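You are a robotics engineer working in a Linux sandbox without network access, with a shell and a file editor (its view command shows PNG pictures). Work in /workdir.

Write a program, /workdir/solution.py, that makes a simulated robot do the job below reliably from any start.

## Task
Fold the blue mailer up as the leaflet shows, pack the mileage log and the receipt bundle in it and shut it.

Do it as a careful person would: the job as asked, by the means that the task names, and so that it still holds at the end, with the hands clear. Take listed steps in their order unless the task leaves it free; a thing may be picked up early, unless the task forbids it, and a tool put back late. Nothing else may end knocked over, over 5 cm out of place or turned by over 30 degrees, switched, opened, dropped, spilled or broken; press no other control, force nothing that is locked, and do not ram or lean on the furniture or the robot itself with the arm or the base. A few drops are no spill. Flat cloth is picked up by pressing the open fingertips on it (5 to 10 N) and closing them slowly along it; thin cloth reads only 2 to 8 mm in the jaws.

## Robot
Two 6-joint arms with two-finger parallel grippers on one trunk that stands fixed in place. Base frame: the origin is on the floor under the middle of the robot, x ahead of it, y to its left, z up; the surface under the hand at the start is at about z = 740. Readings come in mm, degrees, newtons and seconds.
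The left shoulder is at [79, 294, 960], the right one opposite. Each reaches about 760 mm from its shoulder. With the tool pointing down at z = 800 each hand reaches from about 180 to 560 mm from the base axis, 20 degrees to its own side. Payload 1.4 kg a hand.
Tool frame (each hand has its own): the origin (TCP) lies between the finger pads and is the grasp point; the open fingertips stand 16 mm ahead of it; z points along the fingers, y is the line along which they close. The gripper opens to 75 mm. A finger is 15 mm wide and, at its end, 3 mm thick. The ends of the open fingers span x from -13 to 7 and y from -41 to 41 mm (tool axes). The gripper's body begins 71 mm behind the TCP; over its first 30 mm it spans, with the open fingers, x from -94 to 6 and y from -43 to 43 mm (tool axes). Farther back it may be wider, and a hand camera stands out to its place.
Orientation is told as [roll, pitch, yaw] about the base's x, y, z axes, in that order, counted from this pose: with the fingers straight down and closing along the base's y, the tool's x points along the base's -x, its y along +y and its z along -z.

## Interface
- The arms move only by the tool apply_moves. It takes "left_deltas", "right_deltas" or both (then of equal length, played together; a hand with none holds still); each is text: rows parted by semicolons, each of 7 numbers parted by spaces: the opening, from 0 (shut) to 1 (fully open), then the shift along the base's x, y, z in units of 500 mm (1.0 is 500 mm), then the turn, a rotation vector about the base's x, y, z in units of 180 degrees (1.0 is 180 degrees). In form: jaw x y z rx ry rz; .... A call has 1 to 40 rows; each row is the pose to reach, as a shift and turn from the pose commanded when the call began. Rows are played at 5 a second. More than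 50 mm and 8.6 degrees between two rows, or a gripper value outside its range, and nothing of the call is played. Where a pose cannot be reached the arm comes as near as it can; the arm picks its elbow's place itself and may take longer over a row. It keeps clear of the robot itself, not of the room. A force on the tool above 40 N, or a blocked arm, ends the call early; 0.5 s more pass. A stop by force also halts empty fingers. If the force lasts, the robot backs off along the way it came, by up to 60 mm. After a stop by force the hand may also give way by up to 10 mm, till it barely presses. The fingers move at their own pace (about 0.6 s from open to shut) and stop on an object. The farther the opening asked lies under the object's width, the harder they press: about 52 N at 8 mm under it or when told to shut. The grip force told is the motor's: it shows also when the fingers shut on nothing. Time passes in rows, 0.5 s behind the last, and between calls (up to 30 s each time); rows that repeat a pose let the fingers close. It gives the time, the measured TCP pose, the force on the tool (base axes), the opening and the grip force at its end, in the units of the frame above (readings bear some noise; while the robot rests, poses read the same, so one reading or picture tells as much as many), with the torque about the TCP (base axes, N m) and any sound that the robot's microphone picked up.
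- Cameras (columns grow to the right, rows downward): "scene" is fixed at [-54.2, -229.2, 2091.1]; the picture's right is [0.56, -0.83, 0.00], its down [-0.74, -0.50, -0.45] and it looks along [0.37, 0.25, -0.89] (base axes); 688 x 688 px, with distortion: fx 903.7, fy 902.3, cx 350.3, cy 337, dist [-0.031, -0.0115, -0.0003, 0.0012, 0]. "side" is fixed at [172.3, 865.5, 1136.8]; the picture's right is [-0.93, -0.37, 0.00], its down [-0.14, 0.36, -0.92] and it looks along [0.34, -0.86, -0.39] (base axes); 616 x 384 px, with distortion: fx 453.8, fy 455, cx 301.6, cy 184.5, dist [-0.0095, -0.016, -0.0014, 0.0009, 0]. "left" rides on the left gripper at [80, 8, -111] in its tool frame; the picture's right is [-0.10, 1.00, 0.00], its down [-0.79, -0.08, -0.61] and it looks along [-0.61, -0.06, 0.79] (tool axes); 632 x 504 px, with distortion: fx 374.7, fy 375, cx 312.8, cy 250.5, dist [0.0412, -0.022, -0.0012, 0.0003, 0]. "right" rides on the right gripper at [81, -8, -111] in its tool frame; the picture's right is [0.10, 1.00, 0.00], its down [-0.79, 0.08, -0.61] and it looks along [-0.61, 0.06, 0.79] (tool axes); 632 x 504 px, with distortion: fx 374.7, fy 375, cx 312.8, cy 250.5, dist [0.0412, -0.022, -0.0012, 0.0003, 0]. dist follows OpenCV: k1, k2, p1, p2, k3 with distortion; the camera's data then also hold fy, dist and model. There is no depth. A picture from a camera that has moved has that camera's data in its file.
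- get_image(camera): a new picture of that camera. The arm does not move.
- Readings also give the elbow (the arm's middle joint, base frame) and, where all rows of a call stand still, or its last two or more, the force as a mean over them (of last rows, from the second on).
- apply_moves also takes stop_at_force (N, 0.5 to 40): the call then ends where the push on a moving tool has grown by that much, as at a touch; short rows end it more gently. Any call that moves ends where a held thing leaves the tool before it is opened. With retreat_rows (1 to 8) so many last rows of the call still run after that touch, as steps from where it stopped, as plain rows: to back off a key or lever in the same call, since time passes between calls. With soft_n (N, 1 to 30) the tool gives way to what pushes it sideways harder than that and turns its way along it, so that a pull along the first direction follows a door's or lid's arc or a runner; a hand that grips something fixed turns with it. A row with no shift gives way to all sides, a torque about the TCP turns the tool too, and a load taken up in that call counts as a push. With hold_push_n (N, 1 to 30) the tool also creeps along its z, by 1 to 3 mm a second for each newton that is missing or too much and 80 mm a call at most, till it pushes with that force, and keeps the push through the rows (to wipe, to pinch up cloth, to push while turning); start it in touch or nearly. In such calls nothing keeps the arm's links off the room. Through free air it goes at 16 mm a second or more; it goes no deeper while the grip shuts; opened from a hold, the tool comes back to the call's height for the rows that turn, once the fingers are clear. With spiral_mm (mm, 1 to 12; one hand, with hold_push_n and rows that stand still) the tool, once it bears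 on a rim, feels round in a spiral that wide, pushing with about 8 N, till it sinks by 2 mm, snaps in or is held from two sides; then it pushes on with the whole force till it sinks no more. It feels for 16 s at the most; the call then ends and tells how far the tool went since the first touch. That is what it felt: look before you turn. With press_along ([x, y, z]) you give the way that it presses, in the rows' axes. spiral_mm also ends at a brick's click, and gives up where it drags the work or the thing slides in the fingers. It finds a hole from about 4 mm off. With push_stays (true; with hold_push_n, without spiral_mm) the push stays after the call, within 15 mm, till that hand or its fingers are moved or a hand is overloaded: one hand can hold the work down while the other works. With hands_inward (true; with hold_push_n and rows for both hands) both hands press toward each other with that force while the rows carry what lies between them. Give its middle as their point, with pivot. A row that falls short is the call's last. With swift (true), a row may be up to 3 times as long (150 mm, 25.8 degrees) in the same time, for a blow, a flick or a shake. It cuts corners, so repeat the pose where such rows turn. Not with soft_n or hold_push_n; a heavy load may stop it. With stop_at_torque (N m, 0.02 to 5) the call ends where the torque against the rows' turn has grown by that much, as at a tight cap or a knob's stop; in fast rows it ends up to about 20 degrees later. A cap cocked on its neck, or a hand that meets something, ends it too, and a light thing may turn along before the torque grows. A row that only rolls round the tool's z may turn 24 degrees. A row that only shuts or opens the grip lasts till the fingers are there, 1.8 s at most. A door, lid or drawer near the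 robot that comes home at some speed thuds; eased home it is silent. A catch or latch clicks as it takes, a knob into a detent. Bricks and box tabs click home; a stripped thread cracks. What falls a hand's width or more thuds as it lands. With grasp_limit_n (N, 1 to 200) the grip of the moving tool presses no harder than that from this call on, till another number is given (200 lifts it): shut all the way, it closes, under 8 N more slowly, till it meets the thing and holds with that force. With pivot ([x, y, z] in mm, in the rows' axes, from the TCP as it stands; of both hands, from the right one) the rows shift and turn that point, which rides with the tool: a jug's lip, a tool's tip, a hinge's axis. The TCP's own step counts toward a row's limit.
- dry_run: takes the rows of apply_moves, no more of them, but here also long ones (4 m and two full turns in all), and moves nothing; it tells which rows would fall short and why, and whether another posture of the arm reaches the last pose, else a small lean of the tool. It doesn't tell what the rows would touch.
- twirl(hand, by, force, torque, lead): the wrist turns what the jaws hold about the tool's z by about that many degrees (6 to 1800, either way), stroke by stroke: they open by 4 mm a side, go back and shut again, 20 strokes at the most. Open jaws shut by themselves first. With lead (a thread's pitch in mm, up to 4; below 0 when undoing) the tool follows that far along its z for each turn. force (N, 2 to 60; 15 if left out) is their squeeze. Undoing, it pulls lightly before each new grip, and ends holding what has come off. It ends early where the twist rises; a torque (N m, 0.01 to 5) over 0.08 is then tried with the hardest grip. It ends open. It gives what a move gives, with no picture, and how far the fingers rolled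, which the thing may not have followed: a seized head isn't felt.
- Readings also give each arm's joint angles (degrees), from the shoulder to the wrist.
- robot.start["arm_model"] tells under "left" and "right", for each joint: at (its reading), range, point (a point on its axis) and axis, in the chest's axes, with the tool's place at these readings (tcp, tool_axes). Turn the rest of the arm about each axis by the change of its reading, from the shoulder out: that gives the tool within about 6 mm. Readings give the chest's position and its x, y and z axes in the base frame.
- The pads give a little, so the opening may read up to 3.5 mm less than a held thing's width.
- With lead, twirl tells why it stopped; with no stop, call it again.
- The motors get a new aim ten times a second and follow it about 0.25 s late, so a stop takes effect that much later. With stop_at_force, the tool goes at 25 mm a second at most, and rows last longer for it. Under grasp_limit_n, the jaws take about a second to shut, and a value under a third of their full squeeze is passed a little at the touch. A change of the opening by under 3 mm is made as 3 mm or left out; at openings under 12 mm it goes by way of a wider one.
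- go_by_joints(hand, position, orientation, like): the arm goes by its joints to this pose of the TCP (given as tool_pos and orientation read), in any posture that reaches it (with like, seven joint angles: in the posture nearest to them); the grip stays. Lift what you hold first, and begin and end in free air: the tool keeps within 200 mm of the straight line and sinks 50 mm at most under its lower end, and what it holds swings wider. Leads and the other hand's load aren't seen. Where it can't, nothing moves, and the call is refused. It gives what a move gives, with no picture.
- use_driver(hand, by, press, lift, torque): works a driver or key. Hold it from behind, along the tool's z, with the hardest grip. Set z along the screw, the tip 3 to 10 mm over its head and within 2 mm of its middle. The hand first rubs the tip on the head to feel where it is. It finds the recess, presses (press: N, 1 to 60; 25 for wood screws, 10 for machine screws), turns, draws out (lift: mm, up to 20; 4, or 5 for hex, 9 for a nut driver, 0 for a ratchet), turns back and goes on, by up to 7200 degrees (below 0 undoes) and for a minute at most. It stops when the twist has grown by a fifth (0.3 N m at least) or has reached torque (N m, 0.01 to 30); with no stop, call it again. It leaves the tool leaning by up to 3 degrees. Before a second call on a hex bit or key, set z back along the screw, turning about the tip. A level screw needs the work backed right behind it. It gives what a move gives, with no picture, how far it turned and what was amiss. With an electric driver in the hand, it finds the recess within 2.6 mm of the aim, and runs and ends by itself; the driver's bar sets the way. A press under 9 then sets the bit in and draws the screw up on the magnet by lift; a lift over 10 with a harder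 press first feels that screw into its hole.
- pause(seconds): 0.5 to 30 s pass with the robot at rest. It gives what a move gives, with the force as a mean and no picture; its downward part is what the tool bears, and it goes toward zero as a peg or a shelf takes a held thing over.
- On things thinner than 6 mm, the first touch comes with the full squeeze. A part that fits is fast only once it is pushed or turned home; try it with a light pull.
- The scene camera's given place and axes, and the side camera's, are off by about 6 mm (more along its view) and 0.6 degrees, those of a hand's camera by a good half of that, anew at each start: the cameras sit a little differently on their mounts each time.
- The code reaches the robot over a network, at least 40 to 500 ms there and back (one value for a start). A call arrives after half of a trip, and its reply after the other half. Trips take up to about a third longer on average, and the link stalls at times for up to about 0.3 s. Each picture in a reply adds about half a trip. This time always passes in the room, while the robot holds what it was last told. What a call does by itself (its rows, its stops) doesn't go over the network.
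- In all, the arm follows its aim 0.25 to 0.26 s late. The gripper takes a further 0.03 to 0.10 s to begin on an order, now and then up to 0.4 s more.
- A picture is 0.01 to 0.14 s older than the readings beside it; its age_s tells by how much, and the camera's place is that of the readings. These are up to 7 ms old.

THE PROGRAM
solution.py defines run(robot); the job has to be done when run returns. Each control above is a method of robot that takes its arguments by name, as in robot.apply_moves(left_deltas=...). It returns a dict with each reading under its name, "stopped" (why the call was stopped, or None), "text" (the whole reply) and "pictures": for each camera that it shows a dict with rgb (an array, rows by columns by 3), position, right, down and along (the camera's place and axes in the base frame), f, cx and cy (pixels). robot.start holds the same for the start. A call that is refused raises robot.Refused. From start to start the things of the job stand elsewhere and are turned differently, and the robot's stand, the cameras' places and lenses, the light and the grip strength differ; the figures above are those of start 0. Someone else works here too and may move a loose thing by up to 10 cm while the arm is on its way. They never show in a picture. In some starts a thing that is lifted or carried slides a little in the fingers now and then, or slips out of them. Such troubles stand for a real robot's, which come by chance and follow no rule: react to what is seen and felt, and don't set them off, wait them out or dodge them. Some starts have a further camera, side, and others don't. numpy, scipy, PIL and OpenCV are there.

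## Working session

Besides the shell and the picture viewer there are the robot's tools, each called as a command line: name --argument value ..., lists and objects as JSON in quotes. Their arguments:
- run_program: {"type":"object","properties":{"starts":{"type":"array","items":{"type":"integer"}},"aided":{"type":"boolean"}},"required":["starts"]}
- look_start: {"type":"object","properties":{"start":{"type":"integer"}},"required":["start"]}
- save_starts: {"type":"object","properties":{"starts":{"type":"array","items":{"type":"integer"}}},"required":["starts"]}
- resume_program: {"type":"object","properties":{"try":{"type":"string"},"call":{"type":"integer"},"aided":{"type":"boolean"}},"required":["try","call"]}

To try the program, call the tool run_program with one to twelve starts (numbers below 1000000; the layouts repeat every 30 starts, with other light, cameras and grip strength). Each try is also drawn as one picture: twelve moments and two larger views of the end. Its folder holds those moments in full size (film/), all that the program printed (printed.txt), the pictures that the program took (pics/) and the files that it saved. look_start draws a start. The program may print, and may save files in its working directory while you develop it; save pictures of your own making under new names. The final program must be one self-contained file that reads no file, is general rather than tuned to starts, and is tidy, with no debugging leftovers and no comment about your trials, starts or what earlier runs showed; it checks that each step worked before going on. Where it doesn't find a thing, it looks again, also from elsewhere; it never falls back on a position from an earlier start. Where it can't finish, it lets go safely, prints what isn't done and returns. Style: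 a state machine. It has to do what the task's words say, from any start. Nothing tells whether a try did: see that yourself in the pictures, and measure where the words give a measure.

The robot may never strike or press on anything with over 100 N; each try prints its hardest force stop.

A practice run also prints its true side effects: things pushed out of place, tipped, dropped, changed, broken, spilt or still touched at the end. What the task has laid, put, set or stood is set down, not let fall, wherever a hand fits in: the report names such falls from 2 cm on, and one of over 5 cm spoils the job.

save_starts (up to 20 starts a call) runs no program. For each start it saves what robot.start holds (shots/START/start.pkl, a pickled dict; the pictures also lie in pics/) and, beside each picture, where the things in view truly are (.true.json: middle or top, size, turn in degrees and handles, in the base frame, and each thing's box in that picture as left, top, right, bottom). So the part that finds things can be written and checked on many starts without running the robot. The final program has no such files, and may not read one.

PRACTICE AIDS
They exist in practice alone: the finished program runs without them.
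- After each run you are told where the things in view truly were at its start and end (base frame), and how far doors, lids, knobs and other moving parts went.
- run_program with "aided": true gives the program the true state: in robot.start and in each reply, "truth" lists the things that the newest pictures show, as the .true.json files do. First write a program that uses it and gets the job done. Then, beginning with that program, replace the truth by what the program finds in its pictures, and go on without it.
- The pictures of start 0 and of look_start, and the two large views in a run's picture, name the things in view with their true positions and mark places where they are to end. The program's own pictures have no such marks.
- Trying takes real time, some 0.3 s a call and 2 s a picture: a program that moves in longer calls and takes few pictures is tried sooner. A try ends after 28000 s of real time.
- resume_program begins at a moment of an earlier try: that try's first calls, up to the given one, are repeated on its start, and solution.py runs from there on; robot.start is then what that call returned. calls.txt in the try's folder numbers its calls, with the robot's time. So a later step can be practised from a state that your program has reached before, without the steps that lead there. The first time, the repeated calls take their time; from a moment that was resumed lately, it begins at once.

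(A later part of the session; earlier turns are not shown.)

```bash
cd /workdir; cat src/e_steps.py
```

```text
# ---------------------------------------------------------------- the job

SLOT_Y = 76.3
SETTING_TIME = 5  # seconds for which a crease is held, so that it keeps its fold
DEEP = -26.0  # how far onto the base the fingertips reach from the front wall's edge


# How a hand leans at an ear when this is flat and when it is at 160 degrees.
EAR_LEANS = {('left', 'back'): [(50, 135, 206), (56, 141, 206)], ('left', 'front'): [(42, 110, 96), (53, 84, 90)],
             ('right', 'back'): [(55, -104, -39), (44, -121, -68)], ('right', 'front'): [(37, -95, -91), (46, -81, -85)]}
HANDOVER = frame(rot(EZ * 55) @ rot(EY * 5), [345, 115, 950])


def aloft(angle):
    """Where the mailer is held while its back wall is at this angle: from upright like a door to level."""
    return frame(rot(EZ * 82) @ rot(EX * (85 - angle / 2)), [350, 65, 1065])


def front_wall_pose(angle):
    """Where the front wall is held while the base is turned up against it by this angle."""
    s = angle / 135
    return frame(rot(EZ * (44 + 22 * s)) @ rot(EY * (30 - 8 * s)) @ rot(EX * (33 + 16 * s)), [425, 40, 975])


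def folded(name, angle):
    return unfolded({name: angle})[name]


class Job(Rig):
    def find_mailer(self):
        self.move(step=40, turn=8, **{hand: [self.parked(hand)._replace(width=FULL_WIDTH)] for hand in HANDS})
        picture = self.picture('scene')
        pose, fit = find_blank(picture, self.belief.camera(picture), (100, 600), (-300, 500), np.arange(-60, 61, 3))
        self.belief.lay_mailer(10, 3, pose)
        self.belief.see_mailer(picture, 8)
        behind = grid((-40, 560), (0, 280))
        self.room = np.c_[self.card()[:, 0].max() + 10 + 0.65 * behind[:, 1], behind + [0, TABLE]]

    def calibrate(self):
        base = self.belief.mailer()
        over = flat(np.clip(base[0, 3], 300, 360), base[1, 3], heading(base[:3, 0]) / 2)
        for hand, s in SIDE.items():
            for place, z, x in (((10, s * 20, 170), (0, -s * 0.15, -1), (-0.3, s, 0)),
                                ((30, s * 70, 110), (0.1, -s * 0.1, -1), (-1, s * 0.3, 0)),
                                ((-10, s * 30, 90), (0, -s * 0.5, -1), (0, s, 0))):
                self.go_any(hand, [Way(over @ aim(np.add(place, [0, s * 60 * k, 0]), np.add(z, [0.4 * k, -s * k, 0]), x=x))
                                   for k in (0, 0.2, 0.4, 0.6, 0.8)])
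                picture = self.picture(hand)
                self.belief.see_fingertips(picture)
                self.belief.see_mailer(picture, 45)
            self.park(hand)

    def tip_on_mailer(self, hand):
        return put(inv(self.belief.mailer()) @ self.tool(hand), TIP)

    def take_by_slot(self):
        """Puts the left fingertips into a tab's slot and spreads them."""
        leans = [lean(tilt, 0, 180) for tilt in (10, 13, 16, 19, 22)]
        R = next((R for R in leans if hand_gap(self.at([0, SLOT_Y, -5], R).pose, 0, TRUNK) > 25), leans[-1])
        self.go('left', self.at([0, SLOT_Y, 28], R, 0))
        self.belief.lay_mailer(2, 1)
        self.look('left')

        def tap(y):
            way = self.at([-1, y, CARD + 1.3], R, 0)
            self.move(step=6, hold=1, left=[raised(way, 7), way, pressing(way, -5 * EZ)])
            return self.tip_on_mailer('left')

        level = tap(68)[2]
        for y in (0, 2, -2, 4, -4, 1, -1, 3):
            if tap(77.3 + y)[2] < level - 1.6:
                break
        else:
            raise Trouble('the fingertips do not find the slot')
        self.move(hold=3, left=[self.goal['left']._replace(width=12)])
        self.carry_with('left')

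    def lift_blank(self):
        """Draws the blank out from under the trunk with its far end raised, clear of the leaflet."""
        start, near = self.belief.mailer(), self.card()[:, 0].min()
        out = max(0, 188 - near)
        tilt = 9 + out / 9

        def tipped(angle, ahead, height):
            return frame(p=[ahead, 0, height]) @ about([near, 0, TABLE], -angle * EY) @ start

        self.carry(tipped(0, 0, 6), tipped(tilt / 2, out / 4, 16), tipped(tilt, out, 20), step=8)
        self.carry(tipped(tilt, out, 60), tipped(5, 205 - near, 150), HANDOVER, step=15, turn=4)

    def pinch_base(self):
        self.belief.loosen(Belief.PLACE, [2, 2, 2, 2, 2, 1])
        self.look('left')
        R = aim([0, 0, 0], EX, x=-EY)[:3, :3]
        self.go('right', self.at([-125, 0, 1.5], R, 50))
        self.move(right=[self.at([-50, 0, 1.5], R, 24), self.at([DEEP, 0, 1.5], R, 24)], step=8, hold=1)
        self.move(right=[self.goal['right']._replace(width=0)], hold=4)
        self.carry_with('right')

    def leave_slot(self):
        """The fingertips are wedged in the slot: rocking pries them out."""
        way = self.goal['left']
        for angle in (16, 24, 32, 40):
            self.move(step=6, hold=1, left=[raised(way._replace(pose=way.pose @ about(TIP, EX * angle)), angle / 2.4)])
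            if self.width('left') > 5:
                return self.move(left=[drawn_back(self.goal['left'], 30)])
        raise Trouble('the fingertips stay in the slot')

    def pinch_strip(self, hand):
        s = SIDE[hand]
        R = aim([0, 0, 0], -s * EY, x=-EX)[:3, :3]
        self.go(hand, self.at([-15, s * 230, CARD / 2], R, 50))
        self.move(step=10, hold=1, **{hand: [self.at([-15, s * 185, CARD / 2], R, 50),
                                             self.at([-15, s * 135, CARD / 2], R, 26)]})
        self.grip(hand, 0)

    def grip(self, hand, width):
        self.move(hold=3, **{hand: [self.goal[hand]._replace(width=width)]})

    def pinch_front_wall(self):
        self.carry_with('left')
        self.grip('right', 16)
        R = aim([0, 0, 0], [cos(30), sin(30), 0], x=-EY)[:3, :3]
        self.move(step=8, hold=1, right=[self.at([-WALL_X - 16, -48, CARD / 2], R)])
        self.grip('right', 0)
        self.carry_with('right', 'front wall')

    def turn_front_wall(self, angles, strip):
        self.move(step=12, turn=5, right=[Way(front_wall_pose(a) @ inv(self.held)) for a in angles],
                  left=[Way(front_wall_pose(a) @ inv(folded('front wall', a)) @ strip) for a in angles])
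        self.belief.expect('front wall', angles[-1], 4)

    def held_at(self, place, front=90):
        """The way of the hand that carries the mailer, with the base at a place."""
        return Way(place @ unfolded({'front wall': front})[self.belief.root] @ inv(self.held))

    def press_down(self):
        """The hand that has put the mailer on the table keeps it there."""
        self.move(hold=1, **{self.holder: [pressing(self.goal[self.holder], -8 * EZ)]})
        self.belief.expect('front wall', 90, 2)
        self.belief.lay_mailer(4, 2)
        self.holder = None

    def ear_way(self, hand, wall, angle, gap=0):
        s = SIDE[hand]
        first, last = np.array(EAR_LEANS[hand, wall])
        R = lean(*first + (last - first) * angle / 160)
        spot = [(WALL_X + 24) * (-1 if wall == 'front' else 1), s * (EAR_Y + 31)]
        return self.against(f'{hand} {wall} ear', angle, spot, R, gap)

    def fold_ear(self, hand, wall, most):
        name = f'{hand} {wall} ear'
        self.go(hand, drawn_back(self.ear_way(hand, wall, self.belief.angle(name), 10), 35))
        self.look(hand)
        start = self.belief.angle(name)
        self.move(step=8, **{hand: [self.ear_way(hand, wall, start, 10)]
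                             + [self.ear_way(hand, wall, a) for a in np.linspace(start, most, 11)]})
        self.wait(SETTING_TIME)
        self.move(step=8, **{hand: [self.ear_way(hand, wall, 120), raised(self.ear_way(hand, wall, 85), 5),
                                    raised(self.ear_way(hand, wall, 85), 50)]})
        self.belief.expect(name, 92, 5)

    def strip_way(self, hand, place, outer=0, y=133, width=0):
        s = SIDE[hand]
        grip = aim([-16, s * y, CARD / 2], [sin(20), -s * cos(20), 0], x=-EX)
        return Way(place @ folded(hand + ' outer wall', outer) @ grip, width)

    def raise_strip(self, hand, up, place):
        """The other hand lifts the mailer to offer the strip, which is pinched and stood up as it is put back."""
        other = OTHER[hand]
        self.move(hold=1, **{other: [self.goal[other]._replace(loads=())]})
        self.carry_with(other, 'front wall' if hand == 'left' else 'base')
        start = self.belief.mailer()
        self.move(hold=1, **{other: [self.held_at(frame(p=15 * EZ) @ start, 85), self.held_at(frame(p=70 * EZ) @ start, 65),
                                     self.held_at(up, 50)]})
        if hand == 'left':
            self.belief.expect('front wall', 50, 8)
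        self.belief.loosen(Belief.PLACE, [4, 4, 4, 2, 2, 2])
        self.look('scene')
        self.go(hand, self.strip_way(hand, self.belief.mailer(), y=225, width=50))
        self.look(hand)
        here = self.belief.mailer()
        self.move(step=10, hold=1, **{hand: [self.strip_way(hand, here, y=190, width=50), self.strip_way(hand, here, width=24)]})
        self.grip(hand, 0)
        stages = [(between(here, place, 0.3), 60, 25), (frame(p=30 * EZ) @ place, 70, 55), (place, 78, 75), (place, 90, 88)]
        self.move(step=10, **{other: [self.held_at(pose, front) for pose, front, _ in stages],
                              hand: [self.strip_way(hand, pose, outer) for pose, _, outer in stages]})
        self.press_down()
        self.grip(hand, 30)
        self.move(step=15, **{hand: [drawn_back(self.goal[hand], 80)]})
        self.belief.expect(hand + ' outer wall', 40, 6)

    def right_back_wall(self):
        """Pushes the lid's left wing forward, so that the back wall stays nearly upright."""
        def way(angle, gap=0):
            return self.against('left lid wing', 0, [155, 98], lean(45, 95, 185), gap, {'back wall': angle})

        start = self.belief.angle('back wall')
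        self.go('left', drawn_back(way(start, 12), 45))
        self.move(step=10, hold=1, left=[way(start, 12)] + [way(a) for a in np.linspace(start, 100, 4)])
        self.move(step=15, left=[drawn_back(self.goal['left'], 60)])
        self.belief.expect('back wall', 80, 6)

    def roll_way(self, hand, outer, curl, width=None):
        """One fingertip curls the inner wall over while the other keeps the outer wall up."""
        s, top = SIDE[hand], min(92, max(curl / 2, curl - 12))
        poses = unfolded({hand + ' outer wall': outer, hand + ' wall top': top, hand + ' inner wall': curl - top})
        inner, wall = poses[hand + ' inner wall'], poses[hand + ' outer wall']
        upper = put(inner, [-27, s * (INNER_Y + 34), 0])
        lower = put(wall, [-27, s * (OUTER_Y + np.interp(curl, [110, 180], [42, 22])), 0])
        across = lower - upper
        slope = min(45, max(0, math.degrees(math.atan2(-across[2], s * across[1]))))
        width = norm(across) if width is None else width
        way = self.at(upper, lean(slope, s * 90, 180) @ rot(EY * -13), width, pad(-s, width))
        push = np.interp(curl, [0, 25, 90, 150], [1.2, 3.5, 3.5, 2]) * (inner[:3, 2] * [0, curl < 90, 1])
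        return pressing(way, self.belief.mailer()[:3, :3] @ push)

    def astride(self, hand, height, width):
        """The fingers astride a side wall."""
        return self.at([-27, SIDE[hand] * EAR_Y, height], lean(13, 180, 180), width)

    def roll_strip(self, hand):
        s, turned = SIDE[hand], self.belief.mailer()[:3, :3]
        start = self.roll_way(hand, self.belief.angle(hand + ' outer wall'), 0, 30)
        self.go(hand, shifted(start, turned @ [0, s * 35, 25]))
        self.move(step=8, turn=4, hold=1, **{hand: [shifted(start, turned @ [0, s * 20, -10]), start,
                                                    self.roll_way(hand, 65, 10, 30), self.roll_way(hand, 88, 25, 45)]
                                             + [self.roll_way(hand, 90, curl) for curl in (50, 75, 90, 105, 120, 135, 150)]})
        self.move(step=4, hold=1, **{hand: [self.astride(hand, 22, 27)]})
        self.move(hold=6, **{hand: [self.goal[hand]._replace(width=3)]})

    def seat_tab(self, hand):
        """As the pinch is eased, the fingers slide down and take the inner wall's tab into its slot."""
        way = thrusting(Way(self.tool(hand), 3), 17)
        self.move(step=5, hold=1, **{hand: [way]})
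        self.move(hold=4, **{hand: [way._replace(width=8.5)]})

    def press_wall_top(self, hand):
        s = SIDE[hand]
        self.move(hold=1, **{hand: [self.astride(hand, 20, 16)]})
        top = self.at([-20, s * 78, 58], lean(13, 180, 180 + s * 15), 0)
        self.move(**{hand: [self.astride(hand, 45, 26), self.astride(hand, 74, 26), raised(top, 16)]}, hold=2)
        self.move(step=6, hold=2, **{hand: [top, thrusting(top, 16)]})
        self.move(**{hand: [top, raised(top, 16)]})
        for name in (' outer wall', ' wall top', ' inner wall', ' front ear', ' back ear'):
            self.belief.expect(hand + name, 90, 1)

    def hold_side(self, hand):
        self.move(hold=1, **{hand: [self.astride(hand, 76, 34)]})
        self.move(hold=1, **{hand: [self.astride(hand, 25, 34)]})
        self.grip(hand, 3)
        self.carry_with(hand, 'base')

    def under_back_wall(self, angle, gap=0, fix=(0, 0, 0)):
        along, inward = fold_axes('back wall', angle)
        slant, off = 20 + angle / 10, 62 - angle / 10
        back = (EY * cos(slant) - along * sin(slant)) * cos(off) - inward * sin(off)
        pose, tip = aloft(angle), [WALL_X, 45, CARD / 2] + 53 * along - (2 + gap) * inward
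        push = pose[:3, :3] @ inward * crease_moment('back wall', angle) / 53 * (gap == 0)
        camera = rot(EY * -(26 + 0.4 * angle)) @ -EX
        return (pressing(Way(pose @ aim(tip + fix, -back, x=camera), 0), push),
                Way(pose @ inv(self.held), None, [(-push, put(self.held, tip))]))

    def turn_back_wall(self, angles, gap=0, fix=(0, 0, 0)):
        left, right = zip(*[self.under_back_wall(angle, gap, fix) for angle in angles])
        self.move(left=left, right=right, step=12, turn=6)

    def wait(self, seconds):
        self.reading = self.robot.pause(seconds=seconds)

    def fold_back_wall(self):
        self.park('left')
        self.carry(aloft(0), step=15, turn=4)
        self.belief.loosen(Belief.PLACE, [3, 3, 3, 2, 2, 2])
        self.look('scene')
        self.go('left', self.under_back_wall(0, 25)[0])
        fix = np.zeros(3)
        for angles in ((0, 15, 30), (45, 60), (75, 90), (105, 120), (130, 140), (142,)):
            self.turn_back_wall(angles, 0, fix)
            left, right = self.under_back_wall(angles[-1])
            fix += 0.5 * (put(inv(right.pose @ self.held) @ left.pose, TIP) - self.tip_on_mailer('left'))
        self.wait(SETTING_TIME)
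        self.turn_back_wall((125, 110, 95, 80))
        self.turn_back_wall((70,), 15)
        self.belief.expect('back wall', 80, 8)
        self.move(left=[drawn_back(self.goal['left'], 70)])

    def fold_front_wall(self):
        self.park('left')
        self.carry(front_wall_pose(0), step=15, turn=4)
        self.belief.loosen(Belief.PLACE, [3, 3, 3, 2, 2, 2])
        self.look('scene')
        self.pinch_strip('left')
        self.pinch_front_wall()
        strip = inv(self.belief.mailer()) @ self.goal['left'].pose
        self.turn_front_wall((10, 30, 50, 70, 90, 105, 120, 135), strip)
        self.wait(SETTING_TIME)
        self.turn_front_wall((120, 100, 80, 70), strip)
        self.grip('left', 30)
        self.move(step=15, left=[drawn_back(self.goal['left'], 90)])
        self.park('left')

    def set_down(self):
        place = flat(360, 165, 0)
        self.move(step=15, turn=4, right=[self.held_at(frame(p=height * EZ) @ place, front)
                                          for height, front in ((130, 70), (55, 70), (10, 80), (0, 90))])
        self.press_down()
        self.look('scene')
```

```bash
cd /workdir; cat src/c_vision.py
```

```text
# ---------------------------------------------------------------- pictures

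class Picture:
    def __init__(self, name, data):
        self.name, self.rgb = name, np.asarray(data['rgb'])
        self.pose = frame(squared_up(np.array([data['right'], data['down'], data['along']], float).T), data['position'])
        self.focal = np.array([data['f'], data.get('fy', data['f'])], float)
        self.centre = np.array([data['cx'], data['cy']], float)
        self.dist = np.array(data.get('dist', [0] * 5), float)
        r, g, b = np.moveaxis(self.rgb.astype(np.float32), 2, 0)
        light = 2 * b + g + r
        self.blue = cv2.GaussianBlur((2 * b - g - r - 0.04 * light) / (cv2.GaussianBlur(light, (0, 0), 3) + 40),
                                     (0, 0), 0.7)
        self.hidden = np.zeros(self.blue.shape, np.uint8)
        self.joints = self.mount = self.width = None

    def project(self, points):
        """Pixels of points given in the camera's own axes."""
        z = np.maximum(points[..., 2], 1e-3)
        x, y = points[..., 0] / z, points[..., 1] / z
        k1, k2, p1, p2, k3 = self.dist
        r2 = np.minimum(x * x + y * y, 2.0)
        g = 1 + r2 * (k1 + r2 * (k2 + r2 * k3))
        return self.centre + self.focal * np.stack([x * g + 2 * p1 * x * y + p2 * (r2 + 2 * x * x),
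                                                    y * g + 2 * p2 * x * y + p1 * (r2 + 2 * y * y)], -1)

    def shows(self, pixels, margin=4):
        h, w = self.blue.shape
        inside = np.all((pixels > margin) & (pixels < [w - 1 - margin, h - 1 - margin]), -1)
        index = np.clip(pixels, 0, [w - 1, h - 1]).astype(int)
        return inside & (self.hidden[index[..., 1], index[..., 0]] == 0)

    def hide(self, hulls, grow=15):
        """Marks what lies behind convex bodies, given in the camera's axes."""
        mask = np.zeros_like(self.hidden)
        for hull in hulls:
            if hull[:, 2].min() > 5:
                cv2.fillConvexPoly(mask, cv2.convexHull(np.clip(self.project(hull), -3e3, 3e3).astype(np.int32)), 1)
        self.hidden |= cv2.dilate(mask, np.ones((grow, grow), np.uint8))


def sample(image, pixels):
    pixels = pixels.astype(np.float32)
    return cv2.remap(image, pixels[..., 0], pixels[..., 1], cv2.INTER_LINEAR, borderMode=cv2.BORDER_REPLICATE)


def edge_response(image, pixels, normals, radius):
    """How much the image falls off across each edge at offsets from -radius to radius, and its value beyond."""
    offsets = np.arange(-radius - 2, radius + 3.0)
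    line = pixels[:, None] + normals[:, None] * offsets[:, None]
    along = (normals[:, ::-1] * [-2, 2])[:, None]
    profile = (sample(image, line - along) + sample(image, line) + sample(image, line + along)) / 3
    beyond = (profile[:, 3:-1] + profile[:, 4:]) / 2
    return (profile[:, :-4] + profile[:, 1:-3]) / 2 - beyond, np.minimum(profile[:, 3:-1], profile[:, 4:])


def find_edges(image, pixels, normals, radii):
    """Offset of the best step from blue to not blue along each normal, and whether there is one."""
    radius = int(radii.max()) + 1
    step, beyond = edge_response(image, pixels, normals, radius)
    far = np.arange(-radius, radius + 1) / radii[:, None]
    score = np.where((np.abs(far) <= 1) & (beyond < 0.16), np.minimum(step, 0.3) * (1 - 0.5 * far ** 2), 0)
    score[:, 1:-1] *= (step[:, 1:-1] >= step[:, :-2]) & (step[:, 1:-1] >= step[:, 2:])
    best, rows = score[:, 1:-1].argmax(1) + 1, np.arange(len(pixels))
    a, b, c = step[rows, best - 1], step[rows, best], step[rows, best + 1]
    return best - radius + np.clip(0.5 * (a - c) / np.minimum(a - 2 * b + c, -1e-6), -1, 1), score[rows, best] > 0.05


def hand_hulls(width):
    """The fingers, their carriage, the motor and the camera as convex bodies in the tool's frame."""
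    finger = [(6, 0, 16), (6, 2, 16), (-5, 0, 16), (-5, 2, 16), (6, 0, -58), (6, 24, -58), (-70, 0, -45), (-70, 18, -45),
              (-94, 0, -60), (-94, 24, -60)]

    def block(xs, ys, zs):
        return np.array([(x, y, z) for x in xs for y in ys for z in zs], float)

    half = max(43, width / 2 + 24)
    return [(np.array(finger, float) + [0, width / 2, 0]) * [1, s, 1] for s in (1, -1)] + [
        block((6, -94), (-half, half), (-58, -82)), block((-12, -76), (-32, 32), (-82, -200)),
        block((-12, 96), (-18, 18), (-98, -130))]


def find_fingertips(picture, camera):
    """Pairs of a fingertip (tool's frame) and its pixel, found by the finger's outline."""
    light = cv2.GaussianBlur(np.log(picture.rgb[..., 1:].astype(np.float32).sum(2) + 40), (0, 0), 0.8)
    found, back = [], inv(camera)
    shifts = np.stack(np.meshgrid(np.arange(-18, 18.1, 0.5), np.arange(-18, 18.1, 0.5)), -1).reshape(-1, 2)
    for s in (1, -1):
        corners = np.array([(5.5, 6.8, -7), (5.5, 1.7, 16), (5.5, 0, 16), (-4.5, 0, 16), (-19, 0, 1)])
        corners = (corners + [0, picture.width / 2, 0]) * [1, s, 1]
        outline = picture.project(put(back, corners))
        score = 0
        for a, b, n in zip(outline, outline[1:], (8, 3, 4, 4)):
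            normal = unit((b - a)[::-1] * [-s, s])
            at = shifts[:, None] + a + (b - a) * ((np.arange(n) + 0.5) / n)[:, None]
            score = score + np.clip(sample(light, at + 1.2 * normal) - sample(light, at - 1.2 * normal), -0.1, 0.6).sum(1)
        if score.max() > 3.5:
            found.append((corners[2], outline[2] + shifts[score.argmax()]))
    return found


def find_blank(picture, camera, xs, ys, yaws):
    """Best place (x, y, yaw) of the flat blank's outline on the blue in a picture, and how well it fits."""
    step, pad = 4.0, 64
    grid = np.stack(np.meshgrid(np.arange(xs[0] - pad * step, xs[1] + pad * step + 1, step),
                                np.arange(ys[0] - pad * step, ys[1] + pad * step + 1, step), indexing='ij'), -1)
    seen = put(inv(camera), np.dstack([grid, np.full(grid.shape[:2], TABLE + CARD)]))
    pixels = picture.project(seen)
    r, g, b = np.moveaxis(sample(cv2.GaussianBlur(picture.rgb, (0, 0), 1), pixels).astype(np.float32), 2, 0)
    known = picture.shows(pixels) & (seen[..., 2] > 20)
    blue = known & (sample(picture.blue, pixels) > 0.14) & (b > 50)
    green = known & ~blue & (g > r + 0.08 * g) & (g > 0.93 * b) & (g > 30)
    local = np.stack(np.meshgrid(*[np.arange(-pad, pad + 1) * step] * 2, indexing='ij'), -1)
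    best = (-np.inf, None)
    for yaw in yaws:
        inside = (panel_at(local @ rot(EZ * yaw)[:2, :2]) != 255).astype(np.uint8)
        rim = cv2.dilate(inside, np.ones((9, 9), np.uint8)) - inside
        score = cv2.matchTemplate(blue.astype(np.float32) - green, inside.astype(np.float32) - rim, cv2.TM_CCORR)
        i, j = np.unravel_index(score.argmax(), score.shape)
        if score[i, j] / inside.sum() > best[0]:
            best = (score[i, j] / inside.sum(), flat(xs[0] + i * step, ys[0] + j * step, yaw))
    return best[1], best[0]


# ---------------------------------------------------------------- what the robot believes

Edges = namedtuple('Edges', 'panel world pixels normals gradient')


class Belief:
    """A Kalman filter over the arms' and cameras' errors, the mailer's place and its fold angles."""

    OFFSETS = {'left': slice(0, 6), 'right': slice(15, 21)}
    FOOT = {'left': slice(6, 9), 'right': slice(21, 24)}
    MOUNT = {'left': slice(9, 15), 'right': slice(24, 30), 'scene': slice(30, 36)}
    PLACE, FOLDS = slice(36, 42), slice(42, 42 + len(CREASES))

    def __init__(self, arms):
        self.arms = arms
        per_arm = [2.2] * 6 + [3] * 3 + [3, 3, 8] + [0.3] * 3
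        spread = np.array(per_arm * 2 + [6, 6, 18, 0.5, 0.5, 0.5] + [1] * 6 + [0.1] * len(CREASES))
        self.x, self.cov = np.zeros(len(spread)), np.diag(spread ** 2.0)
        self.anchor, self.root, self.last_joints = np.eye(4), 'base', {}

    def root_pose(self):
        change = self.x[self.PLACE]
        return frame(rot(change[3:]) @ self.anchor[:3, :3], self.anchor[:3, 3] + change[:3])

    def mailer(self):
        return self.root_pose() @ inv(unfolded(self.angles())[self.root])

    def put_root(self, pose, spread=None):
        self.anchor, self.x[self.PLACE] = pose, 0
        if spread is not None:
            self.cov[self.PLACE], self.cov[:, self.PLACE] = 0, 0
            self.loosen(self.PLACE, spread)

    def hang_from(self, name):
        """From now on the other panels' places follow from this one's."""
        self.put_root(self.mailer() @ unfolded(self.angles())[name])
        self.root = name

    def lay_mailer(self, shift, turn, pose=None):
        """The mailer lies on the table, about where it was believed to be."""
        pose, self.root = self.mailer() if pose is None else pose, 'base'
        self.put_root(flat(*pose[:2, 3], heading(pose[:3, 0])), [shift, shift, 0.05, 0.05, 0.05, turn])

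    def angles(self):
        return dict(zip(CREASES, self.x[self.FOLDS]))

    def angle(self, name):
        return self.x[self.FOLDS][CREASES.index(name)]

    def spread(self, name):
        return math.sqrt(np.diag(self.cov)[self.FOLDS][CREASES.index(name)])

    def expect(self, name, angle, spread):
        i = self.FOLDS.start + CREASES.index(name)
        self.x[i], self.cov[i], self.cov[:, i] = angle, 0, 0
        self.cov[i, i] = spread ** 2

    def loosen(self, part, spread):
        self.cov[part, part] += np.diag(np.square(spread))

    def tool(self, hand, joints):
        return frame(p=self.x[self.FOOT[hand]]) @ self.arms[hand].forward(joints + self.x[self.OFFSETS[hand]])

    def joints_for(self, hand, pose, near):
        offsets = self.x[self.OFFSETS[hand]]
        q, error = self.arms[hand].solve(frame(p=-self.x[self.FOOT[hand]]) @ pose, near + offsets)
        return q - offsets, error

    def mount_error(self, name):
        error = self.x[self.MOUNT[name]]
        return frame(rot(error[3:]), error[:3])

    def camera(self, picture):
        if picture.name in HANDS:
            return self.tool(picture.name, picture.joints) @ picture.mount @ self.mount_error(picture.name)
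        return picture.pose @ self.mount_error(picture.name)

    def update(self, J, residual, noise):
        gain = self.cov @ J.T @ inv(J @ self.cov @ J.T + np.eye(len(J)) * noise ** 2)
        self.x = self.x + gain @ residual
        self.cov = self.cov - gain @ J @ self.cov

    def see_fingertips(self, picture):
        part = self.MOUNT[picture.name]
        for tip, pixel in find_fingertips(picture, picture.mount @ self.mount_error(picture.name)):
            def shown(error):
                return picture.project(put(inv(picture.mount @ frame(rot(error[3:]), error[:3])), tip))
            J, error = np.zeros((2, len(self.x))), self.x[part]
            J[:, part] = np.array([(shown(error + 0.01 * e) - shown(error)) / 0.01 for e in np.eye(6)]).T
            miss = pixel - shown(error)
            if miss @ inv(J @ self.cov @ J.T + np.eye(2)) @ miss < 16:
                self.update(J, miss, 1.0)

    def edges(self, picture, camera, mailer, angles):
        """The cut edges that should show as the end of a blue face."""
        poses = {name: mailer @ pose for name, pose in unfolded(angles).items()}
        stack, eye = np.array([poses[name] for name in NAMES])[EDGE_PANEL], camera[:3, 3]
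        middle = np.einsum('nij,nj->ni', stack[:, :3, :3], EDGE_PLACE) + stack[:, :3, 3]
        out = np.einsum('nij,nj->ni', stack[:, :3, :3], EDGE_OUT)
        sight = unit(eye - middle)
        facing = np.sum(stack[:, :3, 2] * sight, 1)
        face = stack[:, :3, 2] * np.sign(facing)[:, None]
        world, back = middle + face * CARD / 2, inv(camera)
        local = put(back, world)
        pixels = picture.project(local)
        motion = np.stack([picture.project(local + 0.1 * back[:3, k]) - pixels for k in range(3)], -1) / 0.1
        along = np.einsum('nij,nj->ni', motion, np.cross(face, out))
        normals = unit(along[:, ::-1] * [-1, 1] + 1e-9)
        gradient = np.einsum('ni,nij->nj', normals, motion)
        sign = np.sign(np.sum(gradient * out, 1))[:, None]
        normals, gradient = normals * sign, gradient * sign
        cut_shows = -CARD * np.sum(gradient * face, 1) > 2
        clear = first_hit(poses, eye, middle - 1.5 * out)[1] == EDGE_PANEL
        share, _ = first_hit(poses, eye, world + 4 * unit(gradient))
        ok = clear & (np.isinf(share) | cut_shows & (share > 1.02)) & (np.abs(facing) > 0.15)
        ok &= (local[:, 2] > 30) & picture.shows(pixels)
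        return Edges(EDGE_PANEL[ok], world[ok], pixels[ok], normals[ok], gradient[ok]), poses

    def edge_jacobian(self, picture, camera, edges, poses):
        """How far each edge moves along its normal, in pixels, with each part of the state."""
        J = np.zeros((len(edges.panel), len(self.x)))

        def turning(points, axes):
            return np.radians(np.einsum('nk,njk->nj', edges.gradient, np.cross(axes, edges.world[:, None] - points)))

        J[:, self.MOUNT[picture.name]] = -np.c_[edges.gradient @ camera[:3, :3], turning(camera[:3, 3], camera[:3, :3].T)]
        if picture.name in HANDS:
            _, points, axes = self.arms[picture.name].chain(picture.joints + self.x[self.OFFSETS[picture.name]])
            J[:, self.OFFSETS[picture.name]] = -turning(points, axes)
            J[:, self.FOOT[picture.name]] = -edges.gradient
        J[:, self.PLACE] = np.c_[edges.gradient, turning(poses[self.root][:3, 3], np.eye(3))]
        hinges = np.array([put(poses[name], PANELS[name].hinge) for name in CREASES])
        axes = np.array([poses[name][:3, :3] @ np.cross(PANELS[name].out, EZ) for name in CREASES])
        J[:, self.FOLDS] = turning(hinges, axes) * (CARRIED[edges.panel] - CARRIED[NAMES.index(self.root)])
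        return J

    def see_mailer(self, picture, reach=30, prior=None):
        """Fits the mailer's edges to a picture. Returns per panel how many edge points were due and were met."""
        if picture.name in HANDS:
            moved = np.abs(picture.joints - self.last_joints.get(picture.name, picture.joints))
            self.loosen(self.OFFSETS[picture.name], 0.04 + 0.15 * np.tanh(moved / 15))
            self.last_joints[picture.name] = picture.joints
        prior, weight, cov = (self.x if prior is None else prior), inv(self.cov), self.cov
        for limit in reach * np.array([1, 0.8, 0.6, 0.45, 0.3, 0.2, 0.15, 0.1, 0.1]):
            camera = self.camera(picture)
            edges, poses = self.edges(picture, camera, self.mailer(), self.angles())
            if len(edges.panel) < 10:
                self.x = prior
                return np.zeros(len(NAMES)), np.zeros(len(NAMES))
            J = self.edge_jacobian(picture, camera, edges, poses)
            radii = np.clip(2.5 * np.sqrt(np.sum(J @ self.cov * J, 1)), 4, max(limit, 4))
            offsets, found = find_edges(picture.blue, edges.pixels, edges.normals, radii)
            found &= picture.shows(edges.pixels + offsets[:, None] * edges.normals)
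            step, scale = np.zeros(len(prior)), np.maximum(1, radii / 5)
            for _ in range(4):
                w = found / (1 + ((offsets - J @ step) / scale) ** 2) / (1.5 * scale) ** 2
                cov = inv(weight + J.T @ (J * w[:, None]))
                step = cov @ (J.T @ (w * offsets) + weight @ (prior - self.x))
            self.x = self.x + step
        self.cov = (cov + cov.T) / 2
        self.put_root(self.root_pose())
        met = found & (np.abs(offsets - J @ step) < 2)
        return np.bincount(edges.panel, minlength=len(NAMES)), np.bincount(edges.panel[met], minlength=len(NAMES))
```

```bash
cd /workdir; cat dev/dv.py dev/exp.py dev/fake.py dev/allfake.sh dev/clear.py dev/design.py dev/o2.py dev/sheet.py lg
```

```text
from core import *
import pickle,os,time,glob
np.set_printoptions(precision=1,suppress=True,linewidth=200)
FAKE=False
def short(n): return ''.join(w[0] for w in n.split())
class Spy:
    """logs truth and odd texts"""
    def __init__(s,robot): s.calls=0; s.robot=robot; s.Refused=robot.Refused; s.start=robot.start; s.truth={}; s.fresh=[]; s.take(robot.start,True)
    def take(s,r,quiet=False):
        if r.get('truth'):
            s.fresh=[t['name'].replace('blue mailer ','') for t in r['truth']]; s.truth.update(zip(s.fresh,r['truth']))
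        if 'left_tool_pos' in r:
            s.r=r; extra=[l[:150] for l in r['text'].split('\n') if l and not l.startswith(('t:','left_','right_','chest','left joints','right joints'))]
            if extra and not quiet: print('   >>',r['t'],extra)
        return r
    def __getattr__(s,n):
        f=getattr(s.robot,n)
        def call(**k):
            s.calls+=1; return s.take(f(**k))
        return call
    def angles(s):
        m=s.truth.get('blue mailer')
        if not m: return ''
        return f"box {m['centre']} {m['yaw']+90:.0f} tilt {m['tilt']} "+' '.join(f"{short(n)}={s.truth[n]['now']:.0f}" for n in CREASES if n in s.fresh and abs(s.truth[n]['now'])>.9)
class Dev(Job):
    def __init__(s,robot):
        s.n=0; s.spy=Spy(robot); super().__init__(s.spy)
    def dump(s,data,cam,tag,**more):
        s.n+=1
        pickle.dump(dict(data,cam=cam,tag=tag,read={k:v for k,v in s.reading.items() if k not in('pictures','truth','text')},truth=dict(s.spy.truth),fresh=s.spy.fresh,x=s.belief.x.copy(),cov=s.belief.cov.copy(),anchor=s.belief.anchor.copy(),root=s.belief.root,**more),open(f'snap_{s.n:03d}_{cam}.pkl','wb'))
    def picture(s,camera,tag=''):
        pic=super().picture(camera)
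        s.dump(dict(rgb=pic.rgb,position=pic.pose[:3,3],right=pic.pose[:3,0],down=pic.pose[:3,1],along=pic.pose[:3,2],f=pic.focal[0],fy=pic.focal[1],cx=pic.centre[0],cy=pic.centre[1],dist=pic.dist),camera,tag,hidden=np.packbits(pic.hidden),joints=pic.joints,mount=pic.mount,width=pic.width,own=True); return pic
    def look(s,camera,*a,**k):
        d,m=super().look(camera,*a,**k); B=s.belief.mailer()
        print(f"  look {s.n} {camera} {m.sum():.0f}/{d.sum():.0f} at {put(B,[0,0,1.5])} {heading(B[:3,0]):.0f} tilt {np.degrees(np.arccos(min(1,B[2,2]))):.0f}",' '.join(f'{short(n)}={a:.0f}' for n,a in s.belief.angles().items() if abs(a)>2),'| TRUE',s.spy.angles()); return d,m
    def snap(s,tag,*cams):
        for c in cams or('side',): s.dump(s.spy.get_image(camera=c)['pictures'][c],c,tag)
        print(f"[{tag}] t={s.reading['t']:.0f}",s.spy.angles())
    def peek(s,cam='side'): s.spy.get_image(camera=cam)
    def say(s,tag,*hands,at=TIP):
        o=''; B=s.belief.mailer()
        for h in hands: o+=f" | {h[0].upper()} tip {put(inv(B)@s.tool(h),at)} F {B[:3,:3].T@np.array(s.reading.get(h+'_mean force',s.reading[h+'_ft_force']))} w {s.width(h)}"
        print(f' {tag}',s.spy.angles(),o)
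    def trust(s):
        for n in CREASES:
            if n in s.spy.truth: s.belief.expect(n,s.spy.truth[n]['now'],1)
    def save(s,tag):
        d={k:v for k,v in s.__dict__.items() if k not in('robot','spy')}; d['reading']={k:v for k,v in s.reading.items() if k!='pictures'}
        pickle.dump((d,s.spy.calls,s.spy.truth),open(f'state_{tag}.pkl','wb')); print('CP',tag,'call',s.spy.calls,'t',s.reading['t'])
    @classmethod
    def load(cls,robot,run,tag):
        s=cls.__new__(cls); s.robot=s.spy=Spy(robot)
        d,s.spy.calls,s.spy.truth=pickle.load(open(glob.glob(f'/workdir/runs/{run}*/state_{tag}.pkl')[0],'rb')); s.__dict__.update(d); s.belief.__dict__.setdefault('root','base'); return s
from dv import *
def run(robot):
    g=Dev.load(robot,'058','shut'); b=g.belief; h='left'; g.trust()
    for n,a in (('back wall',77),('left outer wall',90),('left wall top',66),('left inner wall',114),('left back ear',90),('left front ear',90)): b.expect(n,a,1)
    def st(t): g.peek(); g.say(t,'left','right')
    vise=g.goal['right']
    g.move(left=[thrusting(Way(g.tool(h),3),6)],right=[vise._replace(loads=())],hold=1)
    g.grip('right',24); g.move(right=[drawn_back(g.goal['right'],70)]); st('R off')
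    W=lambda a,gap=0:g.against('right lid wing',0,[135,-88],lean(55,-103,-78),gap,{'back wall':a})._replace(loads=())
    X=b.mailer()[:3,0]
    g.go('right',drawn_back(W(77,10),35)._replace(width=0)); g.move(right=[W(77,10),W(77)],hold=1); st('by')
    for a,f in((85,2),(92,3),(96,4)):
        g.move(right=[pressing(W(a),-f*X)],hold=2); st(f'{a}')
    g.move(right=[W(80),drawn_back(W(77,10),35)]); st('left'); g.snap('pushed')
    g.go('right',drawn_back(vise,60)._replace(width=24)); g.move(right=[vise._replace(width=24,loads=())],hold=1); st('astride'); g.grip('right',0); g.move(right=[vise],hold=1); st('vise'); g.save('vise')
    way=thrusting(Way(g.tool(h),3),17)
    g.move(step=5,hold=1,left=[way]); st('thrust')
    g.move(hold=4,left=[way._replace(width=8.5)]); st('eased')
    g.move(hold=2,left=[way._replace(width=12)]); st('12')
    g.press_wall_top(h); g.snap('pressed'); g.save('pressed')
"""kinematic dry run of exp.run: python3 fake.py [start]"""
import dv,os,sys,core,numpy as np,pickle,time
from core import *
import clear
N=int(sys.argv[1]) if len(sys.argv)>1 else 27
class Fake:
    class Refused(Exception): pass
    def pause(s,**k): return s.start
    start=pickle.load(open(f'/workdir/shots/{N}/start.pkl','rb'))
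import json
TR={t['name']:t for f in __import__('glob').glob(f'/workdir/shots/{N}/pics/*.true.json') for t in json.load(open(f))['things']}
import inspect
def STEP(): return [f.function for f in inspect.stack(0) if f.filename.endswith('core.py')][-1]
def play(s,rows,grip):
    for h,part in rows.items():
        prev=s.told[h]
        for pose,w,q in part:
            d=apart(prev,pose); prev=pose
            if d[0]>49 or d[1]>8.5: print('BIG ROW',d)
            if clear.margin(h,q)<2: print('LIMIT',STEP(),h)
            if hand_gap(pose,w,TRUNK)<20: print('TRUNK',STEP(),h)
            X=put(pose,hand_points(round(w)))
            if h==s.holder:
                C=put(pose@s.held@inv(unfolded(s.belief.angles())[s.belief.root]),card_points(s.belief.angles())); X=np.vstack([X,C])
                if clear.beamgap(C)<14: print('CARD-BEAM',STEP(),round(clear.beamgap(C)))
            X=X[X[:,1]>-40]
            if len(X) and len(s.room):
                d=(s.room[:,0].min()+.65*(X[:,2]-TABLE)-X[:,0]).min()*.84
                if d<5: print('LEAFLET',STEP(),h,round(d/5)*5)
        s.told[h],s.told_width[h],s.told_joints[h]=part[-1]
    if s.holder: s.belief.put_root(s.tool(s.holder)@s.held)
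    s.reading['t']+=len(part)*.2+.8
def rep(s,tag,*a,**k):
    B=inv(s.belief.mailer()); o=f'{tag} t={s.reading["t"]:.0f}'
    for h in HANDS:
        w=s.goal[h]
        if norm((B@w.pose)[:3,3])<260: o+=f"  {h[0].upper()} {put(B@w.pose,TIP)} q{s.told_joints[h].round().astype(int)}"+clear.show('',B@w.pose,w.width,s.belief.angles(),5)
    print(o,'gap %.0f'%clear.handgap(s.told['left'],s.told_width['left'],s.told['right'],s.told_width['right']))
D=dv.Dev; D.play=play; D.snap=D.say=rep; D.peek=D.save=D.trust=lambda *a,**k:None; D.picture=lambda *a,**k:None
D.look=lambda *a,**k:(np.ones(len(NAMES))*20,np.ones(len(NAMES))*20)
D.tool=lambda s,h:s.goal[h].pose if hasattr(s,'goal') else s.read_pose(h); D.joints=lambda s,h:s.told_joints[h] if hasattr(s,'told_joints') else Rig.joints(s,h)
D.width=lambda s,h:max(2.,s.told_width[h]) if hasattr(s,'told_width') else 75
D.tip_on_mailer=lambda s,h:put(inv(s.belief.mailer())@s.tool(h),TIP)-[0,0,3*(abs(put(inv(s.belief.mailer())@s.tool(h),TIP)[1])>74)]
Belief.see_mailer=lambda *a,**k:(np.ones(len(NAMES)),np.ones(len(NAMES))); Belief.see_fingertips=lambda *a:None; Belief.camera=lambda *a:None
m=TR['blue mailer']; core.find_blank=lambda *a:(flat(*m['centre'][:2],m['yaw']+90),1)
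dv.FAKE=True
import exp; exp.FAKE=True; t=time.time(); exp.run(Fake()); print('cpu',round(time.time()-t,1))
#!/bin/bash
one(){ echo "$1: $(python3 fake.py $1 2>&1 | grep -v '^  \|^Traceback\|^cpu' | uniq | tail -${T:-4} | cut -c1-130 | tr '\n' '|')"; }
export -f one; echo ${@:-$(seq 0 29)} | tr ' ' '\n' | xargs -P2 -I{} bash -c 'one {}' | sort -n
from core import *
from scipy.spatial import ConvexHull
import pickle,functools
np.set_printoptions(precision=1,suppress=True,linewidth=200)
def short(n): return ''.join(w[0] for w in n.split())
def card_samples(step=5):
    g=np.stack(np.meshgrid(np.arange(-102,242,step),np.arange(-200,201,step)),-1).reshape(-1,2).astype(float)
    k=panel_at(g); P=np.c_[g[k!=255],np.full((k!=255).sum(),1.5)]
    return np.r_[k[k!=255],EDGE_PANEL],np.vstack([P,EDGE_PLACE])
CK,CP=card_samples()
def card(angles):
    po=unfolded(angles); S=np.array([po[n] for n in NAMES])[CK]
    return np.einsum('nij,nj->ni',S[:,:3,:3],CP)+S[:,:3,3]
@functools.cache
def planes(w): return [np.unique(ConvexHull(h).equations.round(4),axis=0) for h in hand_hulls(w)]
def gaps(pose,w,angles):
    P=put(inv(pose),card(angles)); D=np.array([(P@e[:,:3].T+e[:,3]).max(1) for e in planes(round(w))])-1.5
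    out={n:(D[:,CK==k].min(),'ffbmc'[D[:,CK==k].min(1).argmin()]) for k,n in enumerate(NAMES)}

    return out
def show(tag,pose,w,angles,lim=12):
    g=gaps(pose,w,angles); return f"{tag}: "+' '.join(f"{short(n)}={d:.0f}{c}" for n,(d,c) in g.items() if d<lim)
S=pickle.load(open('/workdir/shots/27/start.pkl','rb')); chest=np.array(S['chest position']).round()
ARMS={h:Arm(S['arm_model'][h],chest) for h in HANDS}
def ik(h,pose,q=None):
    a=ARMS[h]
    if q is None: q=a.solve(aim([300,SIDE[h]*200,900],-EZ,x=-EX),a.at)[0]
    q,e=a.solve(pose,q); return q,e
def box(x,y,yaw): return frame(rot(EZ*yaw),[x,y,TABLE])
def draw(items,angles,size=330):
    """items: list of (pose,w)"""
    tiles=[]
    for R in (np.array([[0,-1,0],[-1,0,0]]),np.array([[1,0,0],[0,0,-1]]),np.array([[0,-1,0],[0,0,-1]])):
        im=np.full((size,size,3),255,np.uint8); k=size/460; o=np.array([size/2,size*.6 if R[1,0] else size*.85])
        f=lambda P:(P@R.T*k+o).astype(np.int32)
        po=unfolded(angles)
        for n in NAMES: cv2.polylines(im,[f(put(po[n],np.c_[PANELS[n].outline,0*PANELS[n].outline[:,0]+1.5]))],True,(200,80,0),1,cv2.LINE_AA)
        for (pose,w),c in zip(items,((0,0,200),(0,130,0),(0,0,0))):
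            for h in hand_hulls(w): cv2.polylines(im,[cv2.convexHull(f(put(pose,h)))],True,c,1,cv2.LINE_AA)
        tiles.append(im)
    return np.hstack(tiles)
def lean(tilt,az,cam):
    """tool leaning by tilt toward azimuth az (0 = +X, 90 = +Y), camera toward azimuth cam"""
    return rot(tilt*np.array([-sin(az),cos(az),0]))@aim([0,0,0],-EZ,x=[cos(cam),sin(cam),0])[:3,:3]
def at(p,R,a=TIP): return frame(R,np.array(p,float)-R@a)

def hull_points(w,step=12):
    out=[]
    for h in hand_hulls(w):
        c=ConvexHull(h)
        for t in c.simplices:
            for i,j in((0,1),(1,2),(2,0)):
                a,b=h[t[i]],h[t[j]]; n=max(1,int(norm(b-a)/step)); out+=[a+(b-a)*k/n for k in range(n+1)]
    return np.unique(np.round(out),axis=0)
hull_points=functools.cache(hull_points)
def handgap(A,wa,B,wb):
    g=1e9
    for (P,w),(Q,v) in(((A,wa),(B,wb)),((B,wb),(A,wa))):
        X=put(inv(Q)@P,hull_points(round(w))); g=min(g,min((X@e[:,:3].T+e[:,3]).max(1).min() for e in planes(round(v))))
    return g
def beamgap(P):
    d=np.c_[P[:,0]-160,np.abs(P[:,2]-820)-30]; return np.where((d>0).all(1),norm(d,axis=1),d.max(1)).min()
def margin(h,q): l=ARMS[h].limits; return np.minimum(q-l[:,0],l[:,1]-q).min()
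def ikbest(h,pose):
    a=ARMS[h]; best=None
    for cam in(180,100,260):
        q0=a.solve(aim([300,SIDE[h]*200,900],-EZ,x=[cos(cam),sin(cam),0]),a.at)[0]; q,e=a.solve(pose,q0)
        if best is None or e<best[1]-.01: best=(q,e)
        if e<.1: break
    return best
def report(tag,B,angles,lim=15,**hands):
    """hands: name=(pose in the box frame, width)"""
    o=f'{tag}'
    for h,(P,w) in hands.items():
        q,e=ikbest(h,B@P); bg=beamgap(put(B@P,hull_points(round(w))))
        o+=f" |{h[0].upper()} q{q.round().astype(int)}"+(f' ERR{e:.0f}' if e>.5 else '')+(f' beam{bg:.0f}' if bg<30 else '')+show('',P,w,angles,lim).replace('T=','t=')
    if len(hands)==2: o+=f" |gap {handgap(*hands['left'],*hands['right']):.0f}"
    C=put(B,card(angles)); print(o+f" |card x{C[:,0].min():.0f}..{C[:,0].max():.0f} z{C[:,2].min():.0f}")
from clear import *
from scipy.optimize import minimize
FP=finger_points(0)
def against(name,angle,spot,R,angles):
    A={**angles,name:angle}; panel=unfolded(A)[name]
    pose=frame(R,put(panel,[*spot,0])-R@TIP); P=put(inv(panel)@pose,FP); P=P[(panel_at(P)==NAMES.index(name))&(P[:,2]<30)]
    first=P[P[:,2].argmax()]
    return frame(p=-panel[:3,2]*first[2])@pose,(first-PANELS[name].hinge)@PANELS[name].out,A
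def terms(hand,pose,w,A,B,other=None,skip=(),q0=None,floor=0):
    t={}
    P=put(inv(pose),card(A)); D=np.array([(P@e[:,:3].T+e[:,3]).max(1) for e in planes(round(w))])-1.5
    for k,n in enumerate(NAMES):
        d=D[:,CK==k]; t[short(n)+str(k)]=(d[2:] if n in skip else d).min()
    W=put(B@pose,hand_points(round(w))); t['table']=W[:,2].min()-TABLE-floor; t['trunk']=beamgap(W)-32; V=W[W[:,1]>-40]; t['leaf']=((480+.65*(V[:,2]-TABLE)-V[:,0]).min(initial=99))*.84
    t['tray']=np.maximum(W[:,1]+35,W[:,2]-TABLE-30).min()
    q,e=ik(hand,B@pose,q0); t['lim']=margin(hand,q)*2-6-e*5
    if other is not None: t['hand']=handgap(pose,w,*other)-24
    return t,q
def score(T,cap=14): return sum(max(0,cap-v)**2 for t in T for v in t.values())
def showT(t,lim=14): return ' '.join(f'{k}={v:.0f}' for k,v in t.items() if v<lim)
def search(f,x0,sig,n=400,seed=0):
    r=np.random.default_rng(seed); x=np.array(x0,float); b=f(x)
    for i in range(n):
        y=x+r.normal(size=len(x))*sig*(r.random(len(x))<.5)*(1-i/n*.8); v=f(y)
        if v<b: x,b=y,v
    return x,b
from design import *
import sys
hand=sys.argv[1]; s=SIDE[hand]; bx,by=map(float,sys.argv[2:4]); B=box(bx,by,0)
LOCK={'front wall':90,'back wall':90,'left front ear':90,'left back ear':90,'left outer wall':90,'left wall top':90,'left inner wall':90}
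if hand=='left':
    other=(unfolded({'front wall':90})['front wall']@aim([-WALL_X-16,-48,1.5],[cos(30),sin(30),0],x=-EY),2); A0={'front wall':90,'back wall':72}
else: other=(at([-27,79.9,25],lean(13,180,180)),9); A0=LOCK
X0={('left','back'):[49,100,209,48,152,199],('left','front'):[39,100,97,45,80,90],('right','back'):[52,-87,-35,44,-126,-79],('right','front'):[34,-110,-90,48,-72,-85]}
for wall in('back','front'):
    name=f'{hand} {wall} ear'; A1=dict(A0,**{f'{hand} back ear':92*(wall=='front')})
    def ev(x,pr=False):
        T=[]; q=None
        for a in(0,50,100,155):
            R=lean(*(x[:3]+(x[3:6]-x[:3])*a/160))
            pose,lever,A=against(name,a,[(WALL_X+24)*(1 if wall=='back' else -1),s*(EAR_Y+31)],R,A1)
            P=[pose]
            if a==0: n=unfolded(A)[name][:3,2]; P=[frame(p=-10*n-35*pose[:3,2])@pose,pose]
            if a==155: P=[pose,frame(p=45*EZ)@pose]
            for p in P:
                t,q=terms(hand,p,0,A,B,other,skip=(name,),q0=q)
                if p is pose: t['lever']=(lever-18)*1.5
                for k in list(t):
                    if k.startswith(short(wall+' wall')): t[k]+=5
                T.append(t)
                if pr: print('  ',a,showT(t),q.round())
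        return score(T)+.003*((x[:3]-x[3:6])**2).sum()
    x,b=search(ev,X0[hand,wall],[4,10,10]*2,350); print(name,x.round(),round(b)); ev(x,True)
import sys,glob,pickle,cv2,numpy as np,os
def sheet(run,cams=None,sel=None,cols=3,w=632,out='/workdir/pics/v.png',crop=True):
    sys.path.insert(0,'/workdir/dev'); from lib import camT,proj,ap,inv
    ims=[]
    for f in sorted(glob.glob(run+'/snap_*.pkl')):
        n=int(os.path.basename(f).split('_')[1]); 
        if sel and not(sel[0]<=n<=sel[1]): continue
        p=pickle.load(open(f,'rb'))
        if cams and p['cam'] not in cams: continue
        im=np.ascontiguousarray(p['rgb'][...,::-1]); h=int(w*.8)
        if p['cam'] in('left','right'): im=cv2.resize(im[::-1,::-1],(w,h),interpolation=cv2.INTER_AREA)
        else:
            c=np.array(p['truth']['blue mailer']['centre'])+[0,0,40] if 'blue mailer' in p['truth'] else np.array([320,130,780.])
            Pc=ap(inv(camT(p)),c); u=proj(p,Pc); half=230*p['f']/Pc[2]; k=w/2/half
            im=cv2.warpAffine(im,np.array([[k,0,w/2-k*u[0]],[0,k,h/2-k*u[1]]]),(w,h),flags=cv2.INTER_CUBIC)
        im=np.ascontiguousarray(im)
        im=(255*(im/255.)**.8).astype(np.uint8)
        cv2.putText(im,f"{n} {p['cam']} {p['tag']}",(4,18),0,.55,(0,0,0),3);cv2.putText(im,f"{n} {p['cam']} {p['tag']}",(4,18),0,.55,(0,255,255),1)
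        ims.append(im)
    while len(ims)%cols: ims.append(ims[0]*0)
    cv2.imwrite(out,np.vstack([np.hstack(ims[i:i+cols]) for i in range(0,len(ims),cols)]))
if __name__=='__main__':
    import argparse; a=argparse.ArgumentParser(); a.add_argument('-r',default=None); a.add_argument('-c',default=''); a.add_argument('-s',type=int,nargs=2); a.add_argument('-n',type=int,default=3); a.add_argument('-w',type=int,default=500)
    a=a.parse_args(); run=sorted(glob.glob('/workdir/runs/'+(a.r or '')+'*'))[-1]; print(run)
    sheet(run,a.c.split(',') if a.c else None,a.s,a.n,a.w)
#!/bin/bash
n=$(ls -d /workdir/runs/* | tail -1 | sed 's/.*runs\///; s/_.*//'); n=${1:-$n}
for d in /workdir/runs/${n}_*; do echo $d; grep -v '^CP' $d/log.txt | cut -c1-${W:-210}; done
```

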